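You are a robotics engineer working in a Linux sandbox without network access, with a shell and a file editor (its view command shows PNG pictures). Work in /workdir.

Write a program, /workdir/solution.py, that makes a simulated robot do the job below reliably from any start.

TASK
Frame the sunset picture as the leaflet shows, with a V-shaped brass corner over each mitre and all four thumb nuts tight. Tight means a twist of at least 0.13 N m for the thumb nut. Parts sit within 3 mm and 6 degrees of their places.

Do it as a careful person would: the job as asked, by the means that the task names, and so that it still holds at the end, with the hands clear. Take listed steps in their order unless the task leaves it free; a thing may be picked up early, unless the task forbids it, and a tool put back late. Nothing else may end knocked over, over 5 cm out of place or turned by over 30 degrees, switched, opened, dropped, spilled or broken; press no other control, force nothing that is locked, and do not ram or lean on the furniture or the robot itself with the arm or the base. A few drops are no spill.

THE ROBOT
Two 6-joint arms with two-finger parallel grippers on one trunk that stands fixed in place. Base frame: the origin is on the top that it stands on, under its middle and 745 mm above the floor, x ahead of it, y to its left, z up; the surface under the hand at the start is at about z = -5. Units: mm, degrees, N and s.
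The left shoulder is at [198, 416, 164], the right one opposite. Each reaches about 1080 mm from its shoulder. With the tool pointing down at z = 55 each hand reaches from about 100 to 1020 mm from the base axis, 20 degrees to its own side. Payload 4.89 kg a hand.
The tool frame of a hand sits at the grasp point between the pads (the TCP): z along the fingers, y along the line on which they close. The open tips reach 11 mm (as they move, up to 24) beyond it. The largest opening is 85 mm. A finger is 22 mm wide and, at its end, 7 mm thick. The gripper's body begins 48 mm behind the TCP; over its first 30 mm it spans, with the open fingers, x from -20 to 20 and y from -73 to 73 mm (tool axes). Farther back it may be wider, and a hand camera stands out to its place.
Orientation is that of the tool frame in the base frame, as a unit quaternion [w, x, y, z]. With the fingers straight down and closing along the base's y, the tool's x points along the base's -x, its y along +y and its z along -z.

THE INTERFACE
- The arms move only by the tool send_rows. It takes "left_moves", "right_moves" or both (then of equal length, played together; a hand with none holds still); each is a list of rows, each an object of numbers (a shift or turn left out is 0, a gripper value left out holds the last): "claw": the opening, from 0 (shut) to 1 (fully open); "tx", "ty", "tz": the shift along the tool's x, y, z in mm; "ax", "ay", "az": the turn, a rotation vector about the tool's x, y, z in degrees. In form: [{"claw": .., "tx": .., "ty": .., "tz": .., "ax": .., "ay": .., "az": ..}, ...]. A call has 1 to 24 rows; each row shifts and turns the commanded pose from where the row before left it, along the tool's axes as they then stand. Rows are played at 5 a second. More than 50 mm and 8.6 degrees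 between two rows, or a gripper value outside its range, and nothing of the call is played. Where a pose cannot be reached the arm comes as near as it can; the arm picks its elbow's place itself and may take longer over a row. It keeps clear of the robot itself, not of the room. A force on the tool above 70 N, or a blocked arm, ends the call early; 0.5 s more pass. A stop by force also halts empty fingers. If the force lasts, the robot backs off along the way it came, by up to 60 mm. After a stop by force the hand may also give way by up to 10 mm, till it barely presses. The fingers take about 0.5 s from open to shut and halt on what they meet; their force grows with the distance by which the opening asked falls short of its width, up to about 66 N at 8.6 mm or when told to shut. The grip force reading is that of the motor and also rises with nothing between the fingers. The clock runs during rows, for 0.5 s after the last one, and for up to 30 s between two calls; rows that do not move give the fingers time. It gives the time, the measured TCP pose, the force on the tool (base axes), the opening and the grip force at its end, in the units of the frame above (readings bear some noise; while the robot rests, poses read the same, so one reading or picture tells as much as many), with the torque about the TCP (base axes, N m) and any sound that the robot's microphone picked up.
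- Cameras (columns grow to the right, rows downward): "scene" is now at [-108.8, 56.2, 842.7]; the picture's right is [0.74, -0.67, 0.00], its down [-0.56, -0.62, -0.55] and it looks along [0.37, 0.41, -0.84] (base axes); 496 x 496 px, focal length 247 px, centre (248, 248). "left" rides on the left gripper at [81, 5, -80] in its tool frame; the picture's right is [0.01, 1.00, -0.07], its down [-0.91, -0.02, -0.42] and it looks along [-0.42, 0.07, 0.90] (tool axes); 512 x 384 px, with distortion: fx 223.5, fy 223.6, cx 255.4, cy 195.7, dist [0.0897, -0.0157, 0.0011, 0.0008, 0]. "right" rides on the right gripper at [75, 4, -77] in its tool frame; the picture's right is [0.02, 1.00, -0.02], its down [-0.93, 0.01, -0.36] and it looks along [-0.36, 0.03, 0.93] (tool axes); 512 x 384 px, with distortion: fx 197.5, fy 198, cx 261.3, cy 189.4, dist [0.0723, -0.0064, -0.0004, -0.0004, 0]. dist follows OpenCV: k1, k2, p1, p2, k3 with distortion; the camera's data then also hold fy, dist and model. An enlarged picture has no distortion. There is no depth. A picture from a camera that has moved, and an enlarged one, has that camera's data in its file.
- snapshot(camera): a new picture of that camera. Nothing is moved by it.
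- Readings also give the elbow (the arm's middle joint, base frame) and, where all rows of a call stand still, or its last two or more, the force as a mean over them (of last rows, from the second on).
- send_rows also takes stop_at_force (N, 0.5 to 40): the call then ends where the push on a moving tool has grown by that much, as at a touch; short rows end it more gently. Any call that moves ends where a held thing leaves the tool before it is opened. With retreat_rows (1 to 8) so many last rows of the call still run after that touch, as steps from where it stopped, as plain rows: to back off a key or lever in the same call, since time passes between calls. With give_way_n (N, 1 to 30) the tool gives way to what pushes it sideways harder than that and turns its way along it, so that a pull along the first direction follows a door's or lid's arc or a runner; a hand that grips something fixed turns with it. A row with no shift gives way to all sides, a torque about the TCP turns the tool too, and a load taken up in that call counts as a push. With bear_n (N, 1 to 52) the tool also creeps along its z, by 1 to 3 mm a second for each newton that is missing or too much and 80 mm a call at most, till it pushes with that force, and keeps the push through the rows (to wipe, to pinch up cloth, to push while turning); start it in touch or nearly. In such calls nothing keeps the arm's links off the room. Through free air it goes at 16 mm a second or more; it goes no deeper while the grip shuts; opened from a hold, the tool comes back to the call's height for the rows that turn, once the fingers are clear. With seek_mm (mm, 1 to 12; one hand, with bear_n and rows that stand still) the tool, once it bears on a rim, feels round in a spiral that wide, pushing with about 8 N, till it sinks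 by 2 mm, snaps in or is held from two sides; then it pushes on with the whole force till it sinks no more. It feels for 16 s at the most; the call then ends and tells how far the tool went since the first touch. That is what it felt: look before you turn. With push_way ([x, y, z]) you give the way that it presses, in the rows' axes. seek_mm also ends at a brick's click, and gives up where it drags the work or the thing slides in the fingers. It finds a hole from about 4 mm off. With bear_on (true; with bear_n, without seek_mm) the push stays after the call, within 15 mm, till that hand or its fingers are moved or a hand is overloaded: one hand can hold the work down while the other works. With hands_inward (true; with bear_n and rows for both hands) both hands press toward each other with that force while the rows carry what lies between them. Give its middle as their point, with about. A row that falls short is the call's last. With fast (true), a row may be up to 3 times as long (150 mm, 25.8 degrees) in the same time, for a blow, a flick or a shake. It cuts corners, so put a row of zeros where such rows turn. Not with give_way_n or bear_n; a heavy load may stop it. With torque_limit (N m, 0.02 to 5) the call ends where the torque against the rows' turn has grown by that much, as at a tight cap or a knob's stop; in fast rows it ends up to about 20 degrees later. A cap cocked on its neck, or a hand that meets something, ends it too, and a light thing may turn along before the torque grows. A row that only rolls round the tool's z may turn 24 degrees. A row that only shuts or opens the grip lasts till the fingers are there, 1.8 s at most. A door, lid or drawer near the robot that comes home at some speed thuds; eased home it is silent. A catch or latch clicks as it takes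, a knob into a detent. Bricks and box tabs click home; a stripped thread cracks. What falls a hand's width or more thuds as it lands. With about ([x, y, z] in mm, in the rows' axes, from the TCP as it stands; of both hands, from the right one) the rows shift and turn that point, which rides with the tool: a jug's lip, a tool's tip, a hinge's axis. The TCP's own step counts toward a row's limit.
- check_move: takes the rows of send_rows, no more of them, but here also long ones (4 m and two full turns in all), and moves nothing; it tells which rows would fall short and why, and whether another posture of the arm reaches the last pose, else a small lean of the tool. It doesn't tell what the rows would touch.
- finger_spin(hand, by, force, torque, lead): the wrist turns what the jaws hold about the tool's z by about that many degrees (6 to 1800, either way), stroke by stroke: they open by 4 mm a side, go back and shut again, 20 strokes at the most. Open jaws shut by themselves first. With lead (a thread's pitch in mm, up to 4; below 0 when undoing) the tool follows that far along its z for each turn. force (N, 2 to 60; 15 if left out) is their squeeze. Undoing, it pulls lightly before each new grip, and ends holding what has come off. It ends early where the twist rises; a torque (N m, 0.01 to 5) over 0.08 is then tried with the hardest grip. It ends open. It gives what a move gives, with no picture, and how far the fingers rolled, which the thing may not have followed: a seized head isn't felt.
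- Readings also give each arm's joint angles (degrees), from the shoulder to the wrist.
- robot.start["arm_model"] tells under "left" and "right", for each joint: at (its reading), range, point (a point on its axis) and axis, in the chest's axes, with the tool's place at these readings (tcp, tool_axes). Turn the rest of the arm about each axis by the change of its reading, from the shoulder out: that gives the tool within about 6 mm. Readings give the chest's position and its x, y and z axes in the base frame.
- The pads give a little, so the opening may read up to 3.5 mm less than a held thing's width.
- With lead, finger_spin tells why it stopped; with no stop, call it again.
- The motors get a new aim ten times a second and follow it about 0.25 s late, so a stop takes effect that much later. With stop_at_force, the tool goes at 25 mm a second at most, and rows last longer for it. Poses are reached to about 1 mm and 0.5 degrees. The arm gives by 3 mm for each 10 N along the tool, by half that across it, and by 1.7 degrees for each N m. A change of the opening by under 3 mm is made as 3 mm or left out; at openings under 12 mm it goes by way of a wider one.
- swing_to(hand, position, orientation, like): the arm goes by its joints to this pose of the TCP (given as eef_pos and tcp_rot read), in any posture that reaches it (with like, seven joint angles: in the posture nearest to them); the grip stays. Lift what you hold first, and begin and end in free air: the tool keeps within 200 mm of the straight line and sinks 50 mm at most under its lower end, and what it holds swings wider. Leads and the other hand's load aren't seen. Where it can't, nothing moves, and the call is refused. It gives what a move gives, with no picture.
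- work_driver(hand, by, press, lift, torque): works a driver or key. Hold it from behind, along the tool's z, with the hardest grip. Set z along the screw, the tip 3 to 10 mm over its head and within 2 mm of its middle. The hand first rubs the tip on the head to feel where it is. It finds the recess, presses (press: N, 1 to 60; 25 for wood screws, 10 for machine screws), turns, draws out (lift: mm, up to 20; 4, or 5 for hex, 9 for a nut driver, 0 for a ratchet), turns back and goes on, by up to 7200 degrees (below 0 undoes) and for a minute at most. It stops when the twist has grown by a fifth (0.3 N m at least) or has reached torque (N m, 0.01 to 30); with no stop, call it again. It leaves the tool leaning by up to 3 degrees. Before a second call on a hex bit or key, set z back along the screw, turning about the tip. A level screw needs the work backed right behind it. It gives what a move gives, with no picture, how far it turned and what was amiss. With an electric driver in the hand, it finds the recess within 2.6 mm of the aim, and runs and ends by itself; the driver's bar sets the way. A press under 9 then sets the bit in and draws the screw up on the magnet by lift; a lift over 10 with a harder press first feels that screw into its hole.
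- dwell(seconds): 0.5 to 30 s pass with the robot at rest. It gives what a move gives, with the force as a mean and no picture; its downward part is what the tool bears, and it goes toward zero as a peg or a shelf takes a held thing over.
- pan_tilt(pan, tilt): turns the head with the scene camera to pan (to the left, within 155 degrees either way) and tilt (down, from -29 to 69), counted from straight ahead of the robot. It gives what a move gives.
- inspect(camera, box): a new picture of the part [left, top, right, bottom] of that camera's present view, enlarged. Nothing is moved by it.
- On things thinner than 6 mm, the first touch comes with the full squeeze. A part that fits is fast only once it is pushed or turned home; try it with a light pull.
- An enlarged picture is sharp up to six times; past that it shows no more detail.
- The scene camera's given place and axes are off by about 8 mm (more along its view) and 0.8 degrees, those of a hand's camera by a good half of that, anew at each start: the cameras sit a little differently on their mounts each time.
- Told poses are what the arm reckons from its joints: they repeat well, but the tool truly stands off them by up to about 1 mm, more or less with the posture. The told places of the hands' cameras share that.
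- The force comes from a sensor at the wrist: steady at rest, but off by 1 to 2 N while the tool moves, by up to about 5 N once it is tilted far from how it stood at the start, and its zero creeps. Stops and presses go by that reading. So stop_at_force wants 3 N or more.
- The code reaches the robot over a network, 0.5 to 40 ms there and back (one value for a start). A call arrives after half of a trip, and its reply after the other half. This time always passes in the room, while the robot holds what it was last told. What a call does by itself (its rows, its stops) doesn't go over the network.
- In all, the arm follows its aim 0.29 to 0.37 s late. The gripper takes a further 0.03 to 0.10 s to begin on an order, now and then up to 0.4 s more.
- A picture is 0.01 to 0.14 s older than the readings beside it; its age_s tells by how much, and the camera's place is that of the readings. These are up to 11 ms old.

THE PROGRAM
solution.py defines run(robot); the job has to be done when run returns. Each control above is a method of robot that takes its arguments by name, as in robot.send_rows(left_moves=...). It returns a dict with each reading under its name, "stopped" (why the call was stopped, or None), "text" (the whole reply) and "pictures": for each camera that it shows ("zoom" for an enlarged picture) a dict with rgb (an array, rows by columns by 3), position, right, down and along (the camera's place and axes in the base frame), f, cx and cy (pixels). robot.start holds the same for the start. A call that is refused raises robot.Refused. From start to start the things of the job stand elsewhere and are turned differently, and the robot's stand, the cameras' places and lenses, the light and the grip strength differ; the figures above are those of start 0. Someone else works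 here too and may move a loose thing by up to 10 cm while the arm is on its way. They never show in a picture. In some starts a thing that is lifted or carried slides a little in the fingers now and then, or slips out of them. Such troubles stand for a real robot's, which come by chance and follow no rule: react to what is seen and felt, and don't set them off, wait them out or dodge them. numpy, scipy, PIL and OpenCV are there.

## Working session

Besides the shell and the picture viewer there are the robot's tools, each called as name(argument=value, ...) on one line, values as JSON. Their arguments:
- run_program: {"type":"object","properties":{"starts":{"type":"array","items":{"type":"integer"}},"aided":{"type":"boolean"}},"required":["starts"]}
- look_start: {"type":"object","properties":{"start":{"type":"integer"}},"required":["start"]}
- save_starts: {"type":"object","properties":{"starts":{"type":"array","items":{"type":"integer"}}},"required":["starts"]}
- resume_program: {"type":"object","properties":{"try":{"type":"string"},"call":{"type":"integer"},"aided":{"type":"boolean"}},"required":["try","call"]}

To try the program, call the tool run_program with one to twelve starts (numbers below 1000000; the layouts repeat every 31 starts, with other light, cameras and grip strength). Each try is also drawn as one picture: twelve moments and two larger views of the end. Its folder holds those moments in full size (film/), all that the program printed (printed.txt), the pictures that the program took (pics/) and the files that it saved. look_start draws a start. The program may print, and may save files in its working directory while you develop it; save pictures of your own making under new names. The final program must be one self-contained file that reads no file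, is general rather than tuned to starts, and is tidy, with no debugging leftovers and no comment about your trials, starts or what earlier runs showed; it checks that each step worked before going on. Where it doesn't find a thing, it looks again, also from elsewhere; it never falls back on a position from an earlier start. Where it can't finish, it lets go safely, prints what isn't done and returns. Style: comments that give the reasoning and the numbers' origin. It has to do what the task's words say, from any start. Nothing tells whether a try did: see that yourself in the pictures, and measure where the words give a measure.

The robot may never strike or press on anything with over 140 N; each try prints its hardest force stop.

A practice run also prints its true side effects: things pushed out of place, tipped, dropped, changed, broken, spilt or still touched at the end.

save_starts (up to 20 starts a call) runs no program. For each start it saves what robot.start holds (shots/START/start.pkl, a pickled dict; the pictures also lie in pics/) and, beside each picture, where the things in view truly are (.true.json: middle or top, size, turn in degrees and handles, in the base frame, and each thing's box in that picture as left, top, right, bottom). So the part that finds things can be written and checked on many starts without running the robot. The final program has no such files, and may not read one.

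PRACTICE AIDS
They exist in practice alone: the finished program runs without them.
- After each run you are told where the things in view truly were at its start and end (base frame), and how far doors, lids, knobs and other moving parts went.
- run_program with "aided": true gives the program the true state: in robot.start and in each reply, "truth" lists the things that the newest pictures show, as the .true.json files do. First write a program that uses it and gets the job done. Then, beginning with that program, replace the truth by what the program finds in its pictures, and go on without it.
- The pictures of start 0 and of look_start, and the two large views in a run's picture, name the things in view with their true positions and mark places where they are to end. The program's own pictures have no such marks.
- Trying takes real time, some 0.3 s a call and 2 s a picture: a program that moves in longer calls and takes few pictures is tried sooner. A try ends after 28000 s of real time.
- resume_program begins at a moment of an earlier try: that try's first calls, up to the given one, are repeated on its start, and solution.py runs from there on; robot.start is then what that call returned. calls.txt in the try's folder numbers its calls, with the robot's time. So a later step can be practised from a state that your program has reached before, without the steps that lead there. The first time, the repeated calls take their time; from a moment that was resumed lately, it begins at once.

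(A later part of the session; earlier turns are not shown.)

run_program(starts=[507,511,514,515,516,517,518,519], aided=true)

```text
start 507: the program ran to its end; ended at 642 s after 337 calls; force stops 0; side effects: none; picture: runs/060_start507/film.png
truly, at the start (base frame, mm): frame back panel middle [319.0, 588.0, 17.0], turned -14.0 degrees; sunset picture middle [410.0, 991.0, 73.0], turned -6.0 degrees; black spacer middle [389.0, 831.0, 1.0], turned -99.0 degrees; cream window mount middle [551.0, 841.0, 5.0], turned -96.0 degrees; clear pane middle [415.0, 1035.0, 73.0], turned -6.0 degrees; long frame rail middle [293.0, 426.0, 4.0], turned 8.0 degrees; short frame rail middle [309.0, 300.0, 4.0], turned -23.0 degrees; long frame rail middle [369.0, 347.0, 4.0], turned -16.0 degrees; short frame rail middle [69.0, 215.0, 4.0], turned 100.0 degrees; brass corner middle [285.0, 204.0, 7.0], turned 80.0 degrees; brass corner middle [365.0, 178.0, 7.0], turned -122.0 degrees; brass corner middle [449.0, 158.0, 7.0], turned -82.0 degrees; brass corner middle [535.0, 135.0, 7.0], turned -113.0 degrees; thumb nut middle [474.0, 511.0, -1.0], turned -100.0 degrees; thumb nut middle [435.0, 235.0, -1.0], turned -160.0 degrees; corner rest middle [407.0, 168.0, -1.0], turned -106.0 degrees
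truly, at the end (base frame, mm): frame back panel middle [319.0, 588.0, 17.0], turned -14.0 degrees; sunset picture middle [319.0, 588.0, 8.0], turned -14.0 degrees; black spacer middle [319.0, 587.0, 11.0], turned 166.0 degrees; cream window mount middle [319.0, 587.0, 15.0], turned 166.0 degrees; clear pane middle [320.0, 587.0, 18.0], turned 166.0 degrees; long frame rail middle [293.0, 426.0, 4.0], turned 8.0 degrees; short frame rail middle [309.0, 300.0, 4.0], turned -23.0 degrees; long frame rail middle [369.0, 347.0, 4.0], turned -16.0 degrees; short frame rail middle [69.0, 215.0, 4.0], turned 100.0 degrees; brass corner middle [285.0, 204.0, 7.0], turned 80.0 degrees; brass corner middle [365.0, 178.0, 7.0], turned -122.0 degrees; brass corner middle [449.0, 158.0, 7.0], turned -82.0 degrees; brass corner middle [535.0, 135.0, 7.0], turned -113.0 degrees; thumb nut middle [474.0, 511.0, -1.0], turned -100.0 degrees
truly, parts that move: light switch rocker turns from -7 (shut) to 7 (open) degrees: 7 at the start, 7 to 7 on the way, 7 at the end
end step 6 sim 642 real 713 cpu 86

start 511: the program ran to its end; ended at 268 s after 146 calls; force stops 1, the hardest at 72 N; side effects: none; picture: runs/060_start511/film.png
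truly, at the start (base frame, mm): frame back panel middle [317.0, 144.0, 13.0], turned -10.0 degrees; sunset picture middle [391.0, 504.0, 66.0], turned -6.0 degrees; black spacer middle [282.0, 388.0, 2.0], turned -96.0 degrees; cream window mount middle [460.0, 370.0, 3.0], turned -102.0 degrees; long frame rail middle [553.0, -280.0, 0.0], turned 7.0 degrees; short frame rail middle [225.0, -162.0, 0.0], turned -4.0 degrees; long frame rail middle [330.0, -205.0, 0.0], turned -171.0 degrees; short frame rail middle [202.0, -6.0, 0.0], turned 6.0 degrees; brass corner middle [282.0, -330.0, 3.0], turned -95.0 degrees; brass corner middle [364.0, -345.0, 3.0], turned -118.0 degrees; brass corner middle [451.0, -358.0, 3.0], turned -93.0 degrees; brass corner middle [534.0, -363.0, 3.0], turned 108.0 degrees; thumb nut middle [469.0, 215.0, -4.0], turned -119.0 degrees; thumb nut middle [474.0, 25.0, -4.0], turned -13.0 degrees; thumb nut middle [387.0, -55.0, -4.0], turned -34.0 degrees; thumb nut middle [486.0, -10.0, -4.0], turned 125.0 degrees
truly, at the end (base frame, mm): frame back panel middle [325.0, 165.0, 13.0], turned -9.0 degrees; sunset picture middle [337.0, 181.0, 53.0], turned 172.0 degrees; black spacer middle [282.0, 388.0, 2.0], turned -96.0 degrees; cream window mount middle [460.0, 370.0, 3.0], turned -102.0 degrees; clear pane middle [396.0, 546.0, 66.0], turned -6.0 degrees; long frame rail middle [553.0, -280.0, 0.0], turned 7.0 degrees; short frame rail middle [225.0, -162.0, 0.0], turned -4.0 degrees; long frame rail middle [330.0, -205.0, 0.0], turned -171.0 degrees; short frame rail middle [202.0, -6.0, 0.0], turned 6.0 degrees; brass corner middle [282.0, -330.0, 3.0], turned -95.0 degrees; brass corner middle [364.0, -345.0, 3.0],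 turned -118.0 degrees; brass corner middle [451.0, -358.0, 3.0], turned -93.0 degrees; brass corner middle [534.0, -363.0, 3.0], turned 108.0 degrees; thumb nut middle [469.0, 215.0, -4.0], turned -119.0 degrees; thumb nut middle [474.0, 25.0, -4.0], turned -13.0 degrees; thumb nut middle [387.0, -55.0, -4.0], turned -34.0 degrees
[139] FAILED the picture
[139] NOT DONE from step 2
end step 2 sim 268 real 306 cpu 52

start 514: the program ran to its end; ended at 414 s after 227 calls; force stops 0; side effects: none; picture: runs/060_start514/film.png
truly, at the start (base frame, mm): frame back panel middle [309.0, 67.0, 25.0], turned -90.0 degrees; black spacer middle [298.0, 340.0, 15.0], turned -89.0 degrees; cream window mount middle [488.0, 318.0, 14.0], turned -95.0 degrees; long frame rail middle [346.0, -119.0, 11.0], turned 3.0 degrees; short frame rail middle [323.0, -184.0, 11.0], turned 178.0 degrees; long frame rail middle [310.0, -232.0, 11.0], turned 179.0 degrees; short frame rail middle [320.0, -304.0, 11.0], turned 1.0 degrees; brass corner middle [219.0, -383.0, 13.0], turned -85.0 degrees; brass corner middle [301.0, -381.0, 13.0], turned 101.0 degrees; brass corner middle [379.0, -382.0, 13.0], turned 124.0 degrees; brass corner middle [465.0, -394.0, 13.0], turned -93.0 degrees; thumb nut middle [458.0, 83.0, 7.0], turned 132.0 degrees; thumb nut middle [490.0, 161.0, 7.0], turned -12.0 degrees; thumb nut middle [499.0, 24.0, 7.0], turned 150.0 degrees; framing leaflet middle [624.0, -111.0, 135.0], turned -95.0 degrees; light switch rocker middle [754.0, 322.0, 452.0], turned to 7.0 degrees (shut -7.0, open 7.0)
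truly, at the end (base frame, mm): frame back panel middle [303.0, 66.0, 25.0], turned -89.0 degrees; sunset picture middle [303.0, 65.0, 15.0], turned -89.0 degrees; black spacer middle [303.0, 65.0, 20.0], turned -89.0 degrees; cream window mount middle [303.0, 65.0, 24.0], turned -89.0 degrees; clear pane middle [302.0, 65.0, 27.0], turned -89.0 degrees; long frame rail middle [346.0, -119.0, 11.0], turned 3.0 degrees; short frame rail middle [323.0, -184.0, 11.0], turned 178.0 degrees; long frame rail middle [310.0, -232.0, 11.0], turned 179.0 degrees; short frame rail middle [320.0, -304.0, 11.0], turned 1.0 degrees; brass corner middle [219.0, -383.0, 13.0], turned -85.0 degrees; brass corner middle [301.0, -381.0, 13.0], turned 101.0 degrees; brass corner middle [379.0, -382.0, 13.0], turned 124.0 degrees; brass corner middle [465.0, -394.0, 13.0], turned -93.0 degrees; thumb nut middle [458.0, 83.0, 7.0], turned 132.0 degrees; thumb nut middle [490.0, 161.0, 7.0], turned -12.0 degrees; thumb nut middle [159.0, 115.0, 7.0], turned -177.0 degrees
truly, parts that move: light switch rocker turns from -7 (shut) to 7 (open) degrees: 7 at the start, 7 to 7 on the way, 7 at the end
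end step 6 sim 414 real 481 cpu 64

start 515: the program ran to its end; ended at 664 s after 353 calls; force stops 0; side effects: none; picture: runs/060_start515/film.png
truly, at the start (base frame, mm): frame back panel middle [300.0, 128.0, 19.0], turned -75.0 degrees; black spacer middle [240.0, 402.0, 3.0], turned -83.0 degrees; cream window mount middle [410.0, 401.0, 7.0], turned -82.0 degrees; long frame rail middle [347.0, -43.0, 6.0], turned 19.0 degrees; short frame rail middle [328.0, -118.0, 6.0], turned -161.0 degrees; long frame rail middle [347.0, -174.0, 6.0], turned -169.0 degrees; short frame rail middle [119.0, -8.0, 6.0], turned 94.0 degrees; brass corner middle [247.0, -317.0, 8.0], turned -82.0 degrees; brass corner middle [333.0, -303.0, 8.0], turned 111.0 degrees; brass corner middle [417.0, -285.0, 8.0], turned 134.0 degrees; brass corner middle [494.0, -277.0, 8.0], turned 118.0 degrees; thumb nut middle [437.0, 107.0, 1.0], turned 44.0 degrees; thumb nut middle [557.0, -230.0, 1.0], turned -61.0 degrees; thumb nut middle [480.0, 96.0, 1.0], turned 76.0 degrees; framing leaflet middle [633.0, 84.0, 126.0], turned -85.0 degrees; light switch rocker middle [687.0, 443.0, 447.0], turned to 7.0 degrees (shut -7.0, open 7.0)
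truly, at the end (base frame, mm): frame back panel middle [268.0, 112.0, 19.0], turned -88.0 degrees; sunset picture middle [268.0, 113.0, 10.0], turned -88.0 degrees; black spacer middle [268.0, 112.0, 14.0], turned -88.0 degrees; cream window mount middle [268.0, 112.0, 18.0], turned -88.0 degrees; clear pane middle [268.0, 112.0, 21.0], turned 92.0 degrees; long frame rail middle [347.0, -43.0, 6.0], turned 19.0 degrees; short frame rail middle [328.0, -118.0, 6.0], turned -161.0 degrees; long frame rail middle [347.0, -174.0, 6.0], turned -169.0 degrees; short frame rail middle [119.0, -8.0, 6.0], turned 94.0 degrees; brass corner middle [247.0, -317.0, 8.0], turned -82.0 degrees; brass corner middle [333.0, -303.0, 8.0], turned 111.0 degrees; brass corner middle [417.0, -285.0, 8.0], turned 134.0 degrees; brass corner middle [494.0, -277.0, 8.0], turned 118.0 degrees; thumb nut middle [437.0, 107.0, 1.0], turned 44.0 degrees; thumb nut middle [557.0, -230.0, 1.0], turned -61.0 degrees
truly, parts that move: light switch rocker turns from -7 (shut) to 7 (open) degrees: 7 at the start, 7 to 7 on the way, 7 at the end
end step 6 sim 664 real 706 cpu 91

start 516: the program ran to its end; ended at 468 s after 251 calls; force stops 0; side effects: none; picture: runs/060_start516/film.png
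truly, at the start (base frame, mm): frame back panel middle [332.0, 183.0, 19.0], turned 168.0 degrees; sunset picture middle [385.0, 623.0, 75.0], turned -4.0 degrees; black spacer middle [257.0, 471.0, 9.0], turned -101.0 degrees; cream window mount middle [416.0, 440.0, 8.0], turned -101.0 degrees; clear pane middle [382.0, 579.0, 75.0], turned -4.0 degrees; long frame rail middle [228.0, 33.0, 6.0], turned -30.0 degrees; short frame rail middle [309.0, -68.0, 6.0], turned -9.0 degrees; long frame rail middle [298.0, -172.0, 6.0], turned -4.0 degrees; short frame rail middle [265.0, -119.0, 6.0], turned 3.0 degrees; brass corner middle [131.0, -216.0, 9.0], turned 81.0 degrees; brass corner middle [213.0, -217.0, 9.0], turned 72.0 degrees; brass corner middle [292.0, -229.0, 9.0], turned 88.0 degrees; brass corner middle [378.0, -235.0, 9.0], turned 102.0 degrees; thumb nut middle [498.0, 246.0, 1.0], turned -34.0 degrees; thumb nut middle [427.0, 14.0, 1.0], turned 91.0 degrees; thumb nut middle [515.0, 107.0, 1.0], turned 96.0 degrees
truly, at the end (base frame, mm): frame back panel middle [333.0, 190.0, 19.0], turned 166.0 degrees; sunset picture middle [334.0, 191.0, 10.0], turned 166.0 degrees; cream window mount middle [333.0, 191.0, 17.0], turned 166.0 degrees; clear pane middle [334.0, 190.0, 20.0], turned -14.0 degrees; long frame rail middle [228.0, 33.0, 6.0], turned -30.0 degrees; short frame rail middle [309.0, -68.0, 6.0], turned -9.0 degrees; long frame rail middle [298.0, -172.0, 6.0], turned -4.0 degrees; short frame rail middle [265.0, -119.0, 6.0], turned 3.0 degrees; brass corner middle [131.0, -216.0, 9.0], turned 81.0 degrees; brass corner middle [213.0, -217.0, 9.0], turned 72.0 degrees; brass corner middle [292.0, -229.0, 9.0], turned 88.0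 degrees; brass corner middle [378.0, -235.0, 9.0], turned 102.0 degrees; thumb nut middle [498.0, 246.0, 1.0], turned -34.0 degrees; thumb nut middle [427.0, 14.0, 1.0], turned 91.0 degrees; thumb nut middle [515.0, 107.0, 1.0], turned 96.0 degrees; thumb nut middle [513.0, 165.0, 1.0], turned -58.0 degrees
end step 6 sim 468 real 509 cpu 61

start 517: the program ran to its end; ended at 467 s after 255 calls; force stops 0; side effects: none; picture: runs/060_start517/film.png
truly, at the start (base frame, mm): frame back panel middle [347.0, 299.0, 22.0], turned -86.0 degrees; sunset picture middle [326.0, 764.0, 80.0], turned 1.0 degrees; black spacer middle [307.0, 554.0, 10.0], turned -87.0 degrees; cream window mount middle [489.0, 581.0, 9.0], turned -82.0 degrees; clear pane middle [327.0, 719.0, 80.0], turned 1.0 degrees; long frame rail middle [249.0, 1.0, 9.0], turned 8.0 degrees; short frame rail middle [341.0, 127.0, 9.0], turned -174.0 degrees; long frame rail middle [157.0, -168.0, 9.0], turned 67.0 degrees; short frame rail middle [353.0, 67.0, 9.0], turned -6.0 degrees; brass corner middle [346.0, -88.0, 11.0], turned 78.0 degrees; brass corner middle [438.0, -89.0, 11.0], turned -89.0 degrees; brass corner middle [515.0, -87.0, 11.0], turned -108.0 degrees; brass corner middle [603.0, -79.0, 11.0], turned -81.0 degrees; thumb nut middle [484.0, 261.0, 4.0], turned -168.0 degrees; thumb nut middle [497.0, 371.0, 4.0], turned -100.0 degrees; corner rest middle [481.0, -86.0, 3.0], turned -88.0 degrees
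truly, at the end (base frame, mm): frame back panel middle [346.0, 300.0, 22.0], turned -86.0 degrees; sunset picture middle [346.0, 299.0, 13.0], turned -86.0 degrees; black spacer middle [346.0, 299.0, 17.0], turned -86.0 degrees; cream window mount middle [347.0, 300.0, 21.0], turned 94.0 degrees; clear pane middle [346.0, 300.0, 24.0], turned -86.0 degrees; long frame rail middle [249.0, 1.0, 9.0], turned 8.0 degrees; short frame rail middle [341.0, 127.0, 9.0], turned -174.0 degrees; long frame rail middle [157.0, -168.0, 9.0], turned 67.0 degrees; short frame rail middle [353.0, 67.0, 9.0], turned -6.0 degrees; brass corner middle [346.0, -89.0, 11.0], turned 77.0 degrees; brass corner middle [438.0, -91.0, 11.0], turned -90.0 degrees; brass corner middle [515.0, -90.0, 11.0], turned -109.0 degrees; brass corner middle [603.0, -83.0, 11.0], turned -82.0 degrees; thumb nut middle [484.0, 261.0, 4.0], turned -168.0 degrees; thumb nut middle [497.0, 371.0, 4.0], turned -100.0 degrees
truly, parts that move: light switch rocker turns from -7 (shut) to 7 (open) degrees: 7 at the start, 7 to 7 on the way, 7 at the end
end step 6 sim 467 real 514 cpu 68

start 518: the program ran to its end; ended at 503 s after 269 calls; force stops 0; side effects: none; picture: runs/060_start518/film.png
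truly, at the start (base frame, mm): frame back panel middle [280.0, 15.0, 16.0], turned -179.0 degrees; black spacer middle [422.0, 334.0, 0.0], turned -89.0 degrees; cream window mount middle [222.0, 320.0, 5.0], turned -86.0 degrees; long frame rail middle [327.0, -125.0, 2.0], turned 4.0 degrees; short frame rail middle [46.0, -231.0, 2.0], turned 112.0 degrees; long frame rail middle [350.0, -180.0, 2.0], turned -1.0 degrees; short frame rail middle [338.0, -293.0, 2.0], turned 3.0 degrees; brass corner middle [370.0, -393.0, 5.0], turned 106.0 degrees; brass corner middle [451.0, -370.0, 5.0], turned 110.0 degrees; brass corner middle [531.0, -339.0, 5.0], turned 95.0 degrees; brass corner middle [606.0, -320.0, 5.0], turned -70.0 degrees; thumb nut middle [387.0, 199.0, -2.0], turned -132.0 degrees; thumb nut middle [431.0, -55.0, -2.0], turned 30.0 degrees; thumb nut middle [480.0, -136.0, -2.0], turned -96.0 degrees; thumb nut middle [468.0, -306.0, -2.0], turned 7.0 degrees; framing leaflet middle [630.0, -57.0, 122.0], turned -87.0 degrees
truly, at the end (base frame, mm): frame back panel middle [281.0, 17.0, 16.0], turned -180.0 degrees; sunset picture middle [281.0, 17.0, 6.0], turned -180.0 degrees; black spacer middle [281.0, 18.0, 11.0], turned -180.0 degrees; cream window mount middle [281.0, 17.0, 15.0], turned -180.0 degrees; clear pane middle [281.0, 17.0, 18.0], turned 0.0 degrees; long frame rail middle [327.0, -125.0, 2.0], turned 4.0 degrees; short frame rail middle [46.0, -231.0, 2.0], turned 112.0 degrees; long frame rail middle [350.0, -180.0, 2.0], turned -1.0 degrees; short frame rail middle [338.0, -293.0, 2.0], turned 3.0 degrees; brass corner middle [370.0, -393.0, 5.0], turned 106.0 degrees; brass corner middle [451.0, -370.0, 5.0], turned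 110.0 degrees; brass corner middle [531.0, -339.0, 5.0], turned 95.0 degrees; brass corner middle [606.0, -320.0, 5.0], turned -70.0 degrees; thumb nut middle [387.0, 199.0, -2.0], turned -132.0 degrees; thumb nut middle [431.0, -55.0, -2.0], turned 30.0 degrees; thumb nut middle [480.0, -136.0, -2.0], turned -96.0 degrees
truly, parts that move: door lever turns from 0 (shut) to 40 (open) degrees: -0 at the start, -0 to -0 on the way, -0 at the end
end step 6 sim 503 real 565 cpu 61

start 519: the program ran to its end; ended at 1283 s after 586 calls; force stops 0; side effects: none; picture: runs/060_start519/film.png
truly, at the start (base frame, mm): frame back panel middle [330.0, 78.0, 23.0], turned -85.0 degrees; black spacer middle [266.0, 336.0, 8.0], turned -88.0 degrees; cream window mount middle [462.0, 354.0, 12.0], turned -87.0 degrees; long frame rail middle [350.0, -81.0, 10.0], turned 8.0 degrees; short frame rail middle [279.0, -200.0, 10.0], turned -7.0 degrees; long frame rail middle [11.0, -214.0, 10.0], turned 53.0 degrees; short frame rail middle [280.0, -248.0, 10.0], turned -5.0 degrees; brass corner middle [267.0, -353.0, 13.0], turned -87.0 degrees; brass corner middle [351.0, -352.0, 13.0], turned -93.0 degrees; brass corner middle [426.0, -349.0, 13.0], turned 71.0 degrees; thumb nut middle [486.0, 34.0, 6.0], turned -98.0 degrees; thumb nut middle [478.0, 155.0, 6.0], turned 127.0 degrees; thumb nut middle [401.0, -176.0, 6.0], turned -168.0 degrees; framing leaflet middle [615.0, -36.0, 135.0], turned -94.0 degrees; light switch rocker middle [732.0, 328.0, 452.0], turned to 7.0 degrees (shut -7.0, open 7.0); mount rest middle [379.0, 353.0, 5.0], turned -84.0 degrees
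truly, at the end (base frame, mm): frame back panel middle [328.0, 79.0, 23.0], turned -83.0 degrees; sunset picture middle [328.0, 79.0, 14.0], turned 97.0 degrees; cream window mount middle [328.0, 78.0, 21.0], turned -83.0 degrees; clear pane middle [332.0, 81.0, 33.0], turned 99.0 degrees; long frame rail middle [350.0, -81.0, 10.0], turned 8.0 degrees; short frame rail middle [279.0, -200.0, 10.0], turned -7.0 degrees; long frame rail middle [11.0, -214.0, 10.0], turned 53.0 degrees; short frame rail middle [280.0, -248.0, 10.0], turned -5.0 degrees; brass corner middle [178.0, -352.0, 13.0], turned -95.0 degrees; brass corner middle [267.0, -353.0, 13.0], turned -87.0 degrees; brass corner middle [351.0, -352.0, 13.0], turned -93.0 degrees; brass corner middle [426.0, -349.0, 13.0], turned 71.0 degrees; thumb nut middle [486.0, 34.0, 6.0], turned -98.0 degrees; thumb nut middle [478.0, 155.0, 6.0], turned 127.0 degrees; thumb nut middle [160.0, -122.0, 6.0], turned 21.0 degrees; thumb nut middle [401.0, -176.0, 6.0], turned -168.0 degrees
truly, parts that move: light switch rocker turns from -7 (shut) to 7 (open) degrees: 7 at the start, 7 to 7 on the way, 7 at the end
[580] FAILED the pane
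[580] NOT DONE from step 6
end step 6 sim 1283 real 1406 cpu 238
```

```bash
cd /workdir && wc -l src/*.py && ls runs | tail -20
```

```text
   107 src/a_head.py
   257 src/b_arm.py
   215 src/c_camera.py
   133 src/d_parts.py
   328 src/e_cell.py
   335 src/f_find.py
   175 src/g_survey.py
   393 src/h_sheets.py
   374 src/i_flat.py
   146 src/j_nuts.py
   240 src/k_fallen.py
    80 src/l_sheetfall.py
    38 src/z_main.py
  2821 total
056_start442
056_start443
057_start440
058_start440
059_start506
059_start507
059_start509
059_start511
059_start512
059_start513
059_start514
059_start515
060_start507
060_start511
060_start514
060_start515
060_start516
060_start517
060_start518
060_start519
```

```bash
cd /workdir && for s in 511 519 507 515; do echo == $s; grep -E "MISPL|nudge|rubbed|Trouble|scoop|fallen|STEP" runs/060_start$s/log.txt | cut -c1-220 | head -40; done
```

```text
== 511
[0 0s] STEP 0 finding the kit
[59 92s] STEP 1 measuring the right camera
[89 170s] STEP 2 the picture
[102 200s] MISPLACED [-5.3 -4.8  0.   0.   0. ]
[118 228s] Trouble with the picture: the left hand has met something.
[123 234s] Trouble with the picture: the left hand has met something.
[126 238s] Trouble with the picture: the left hand has met something.
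[129 242s] Trouble with the picture: the left hand has met something.
[132 247s] Trouble with the picture: the left arm: stopped in row 4 (left hand): the force on the tool passed its limit at 72 N (the readings are from after the stop); the commanded pose is now the measured one.
[135 251s] Trouble with the picture: the left hand has met something.
[138 255s] Trouble with the picture: the left hand has met something.
== 519
[0 0s] STEP 0 finding the kit
[59 96s] STEP 1 measuring the right camera
[90 176s] STEP 2 the picture
[102 205s] MISPLACED [-8.7  0.   0.   0.   0. ]
[133 270s] nudge [ 7.01 13.61 20.41 13.61]
[136 278s] rubbed 5.51 [ 0.1 -0.2  0.6]
[143 293s] STEP 3 finding the pane
[147 298s] STEP 4 the spacer
[182 350s] STEP 5 the window mount
[217 403s] STEP 6 the pane
[225 416s] MISPLACED [ 3.9  0.   0.  -0.   0. ]
[255 476s] nudge [11.9  7.7  3.9  7.8]
[258 484s] rubbed 7.0 [0.  2.3 6. ]
[277 521s] nudge [11.7  7.7  3.6  7.9]
[280 529s] rubbed 6.4 [-0.1  1.2  2.6]
[299 567s] nudge [11.8  7.6  3.8  7.7]
[302 575s] rubbed 5.9 [0.  1.2 4.1]
[309 588s] Trouble with the pane: the pane does not lie flat on the panel.
[316 596s] fallen pane [330.   81.6  25.2  95.2   2.6] 0.8
[322 612s] fallen pane [330.1  81.9  17.6  95.2   3.9] 0.76
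[326 641s] Trouble with the pane: the pane cannot be brought to the panel.
[333 647s] fallen pane [329.2  80.1  23.5  95.2   2.5] 0.72
[339 662s] fallen pane [329.9  80.3  20.2  95.    1.4] 0.73
[357 715s] nudge [11.7  7.8  3.7  7.8]
[360 723s] rubbed 7.0 [0.  1.3 3.6]
[379 761s] nudge [11.7  7.8  3.7  7.7]
[382 769s] rubbed 6.8 [-2.3  0.5  3.4]
[401 806s] nudge [11.4  7.9  3.7  8. ]
[404 814s] rubbed 5.8 [-0.7  2.4  5.9]
[411 828s] Trouble with the pane: the pane does not lie flat on the panel.
[419 845s] fallen pane [330.2  80.   24.8  95.1   3.6] 0.81
[425 863s] fallen pane [330.1  80.7  18.8  95.2   2.6] 0.79
[430 897s] Trouble with the pane: the pane cannot be brought to the panel.
[438 909s] fallen pane [330.2  79.7  22.9  95.1   2.2] 0.76
[444 924s] fallen pane [330.1  80.1  18.4  95.2   2. ] 0.76
[448 951s] Trouble with the pane: the pane cannot be brought to the panel.
[456 959s] fallen pane [330.6  81.3  27.6  95.    3.9] 0.75
[462 974s] fallen pane [330.4  80.6  28.5  95.1   4.8] 0.79
[468 1015s] scoop right -1 50 40.14 8.0
[503 1088s] nudge [ 8.2 12.9  9.6  4.4]
== 507
[0 0s] STEP 0 finding the kit
[60 89s] STEP 1 measuring the right camera
[60 89s] STEP 2 the picture
[71 138s] MISPLACED [ 6.8  0.   0.  -0.4  0. ]
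[101 195s] nudge [20.61 14.21  7.51 14.01]
[104 203s] rubbed 6.01 [-0.3  0.2 -0.2]
[111 218s] STEP 3 finding the pane
[114 222s] STEP 4 the spacer
[149 272s] STEP 5 the window mount
[187 327s] STEP 6 the pane
[195 342s] MISPLACED [-2.4  2.6  0.   2.3  0. ]
[227 405s] nudge [ 8.36 12.96  9.76  4.76]
[230 413s] rubbed 8.26 [-0.7  1.8  3.5]
[249 450s] nudge [ 8.36 13.06  9.76  4.56]
[252 458s] rubbed 7.46 [1.2 2.5 4.1]
[271 494s] nudge [ 8.26 13.16  9.96  4.76]
[274 502s] rubbed 6.56 [-0.5  2.7  4. ]
[281 515s] Trouble with the pane: the pane does not lie flat on the panel.
[288 523s] fallen pane [318.7 590.3  21.4 168.1   3.7] 0.8
[294 538s] fallen pane [318.8 590.1  22.1 168.1   4.4] 0.75
[296 564s] scoop left -1 20 65.84 10.0
[332 634s] STEP 7
== 515
[0 0s] STEP 0 finding the kit
[59 93s] STEP 1 measuring the right camera
[90 171s] STEP 2 the picture
[103 200s] MISPLACED [3.5 0.  0.  2.8 0. ]
[134 261s] nudge [20.82 13.92  7.32 14.02]
[137 268s] rubbed 13.12 [ 0.4 -1.   3. ]
[156 303s] nudge [21.02 14.02  7.42 14.42]
[159 310s] rubbed 12.02 [-0.1 -1.   3.5]
[178 344s] nudge [20.82 14.22  7.52 14.02]
[181 352s] rubbed 10.92 [ 1.1 -1.3  5.1]
[188 364s] Trouble with the picture: the picture does not lie flat on the panel.
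[195 372s] fallen picture [297.9 123.   22.8 104.7   7.5] 0.74
[201 386s] fallen picture [297.9 123.1  22.8 104.7   7.5] 0.79
[203 411s] scoop left 1 38 52.28 18.0
[246 491s] STEP 3 finding the pane
[249 496s] STEP 4 the spacer
[285 546s] STEP 5 the window mount
[321 595s] STEP 6 the pane
[328 611s] MISPLACED [ 0.  -6.6  0.  -1.2  0. ]
[347 653s] STEP 7
```

```bash
cd /workdir && python3 dev/final.py && wc solution.py && time python3 dev/sim.py 3 | tail -8; cp solution.py old/final_v2.py
```

```text
lines 2785 long 0
unused top []
unused attr set() []
shadows in shift {'z'}
shadows in lying {'z'}
shadows in __init__ {'z'}
shadows in pose {'z'}
shadows in polygon {'z'}
shadows in circle {'z'}
shadows in leaflet_distance {'z'}
shadows in slide_frame {'z'}
shadows in solids_of {'z'}
shadows in resting {'z'}
  2785  19847 148350 solution.py
3 22s 483 leaflet=32@5 sheet=77@1 arm=77@1 llllllllllllll3 ['17', '17']    
real	0m22.542s
user	0m22.578s
sys	0m0.089s
```

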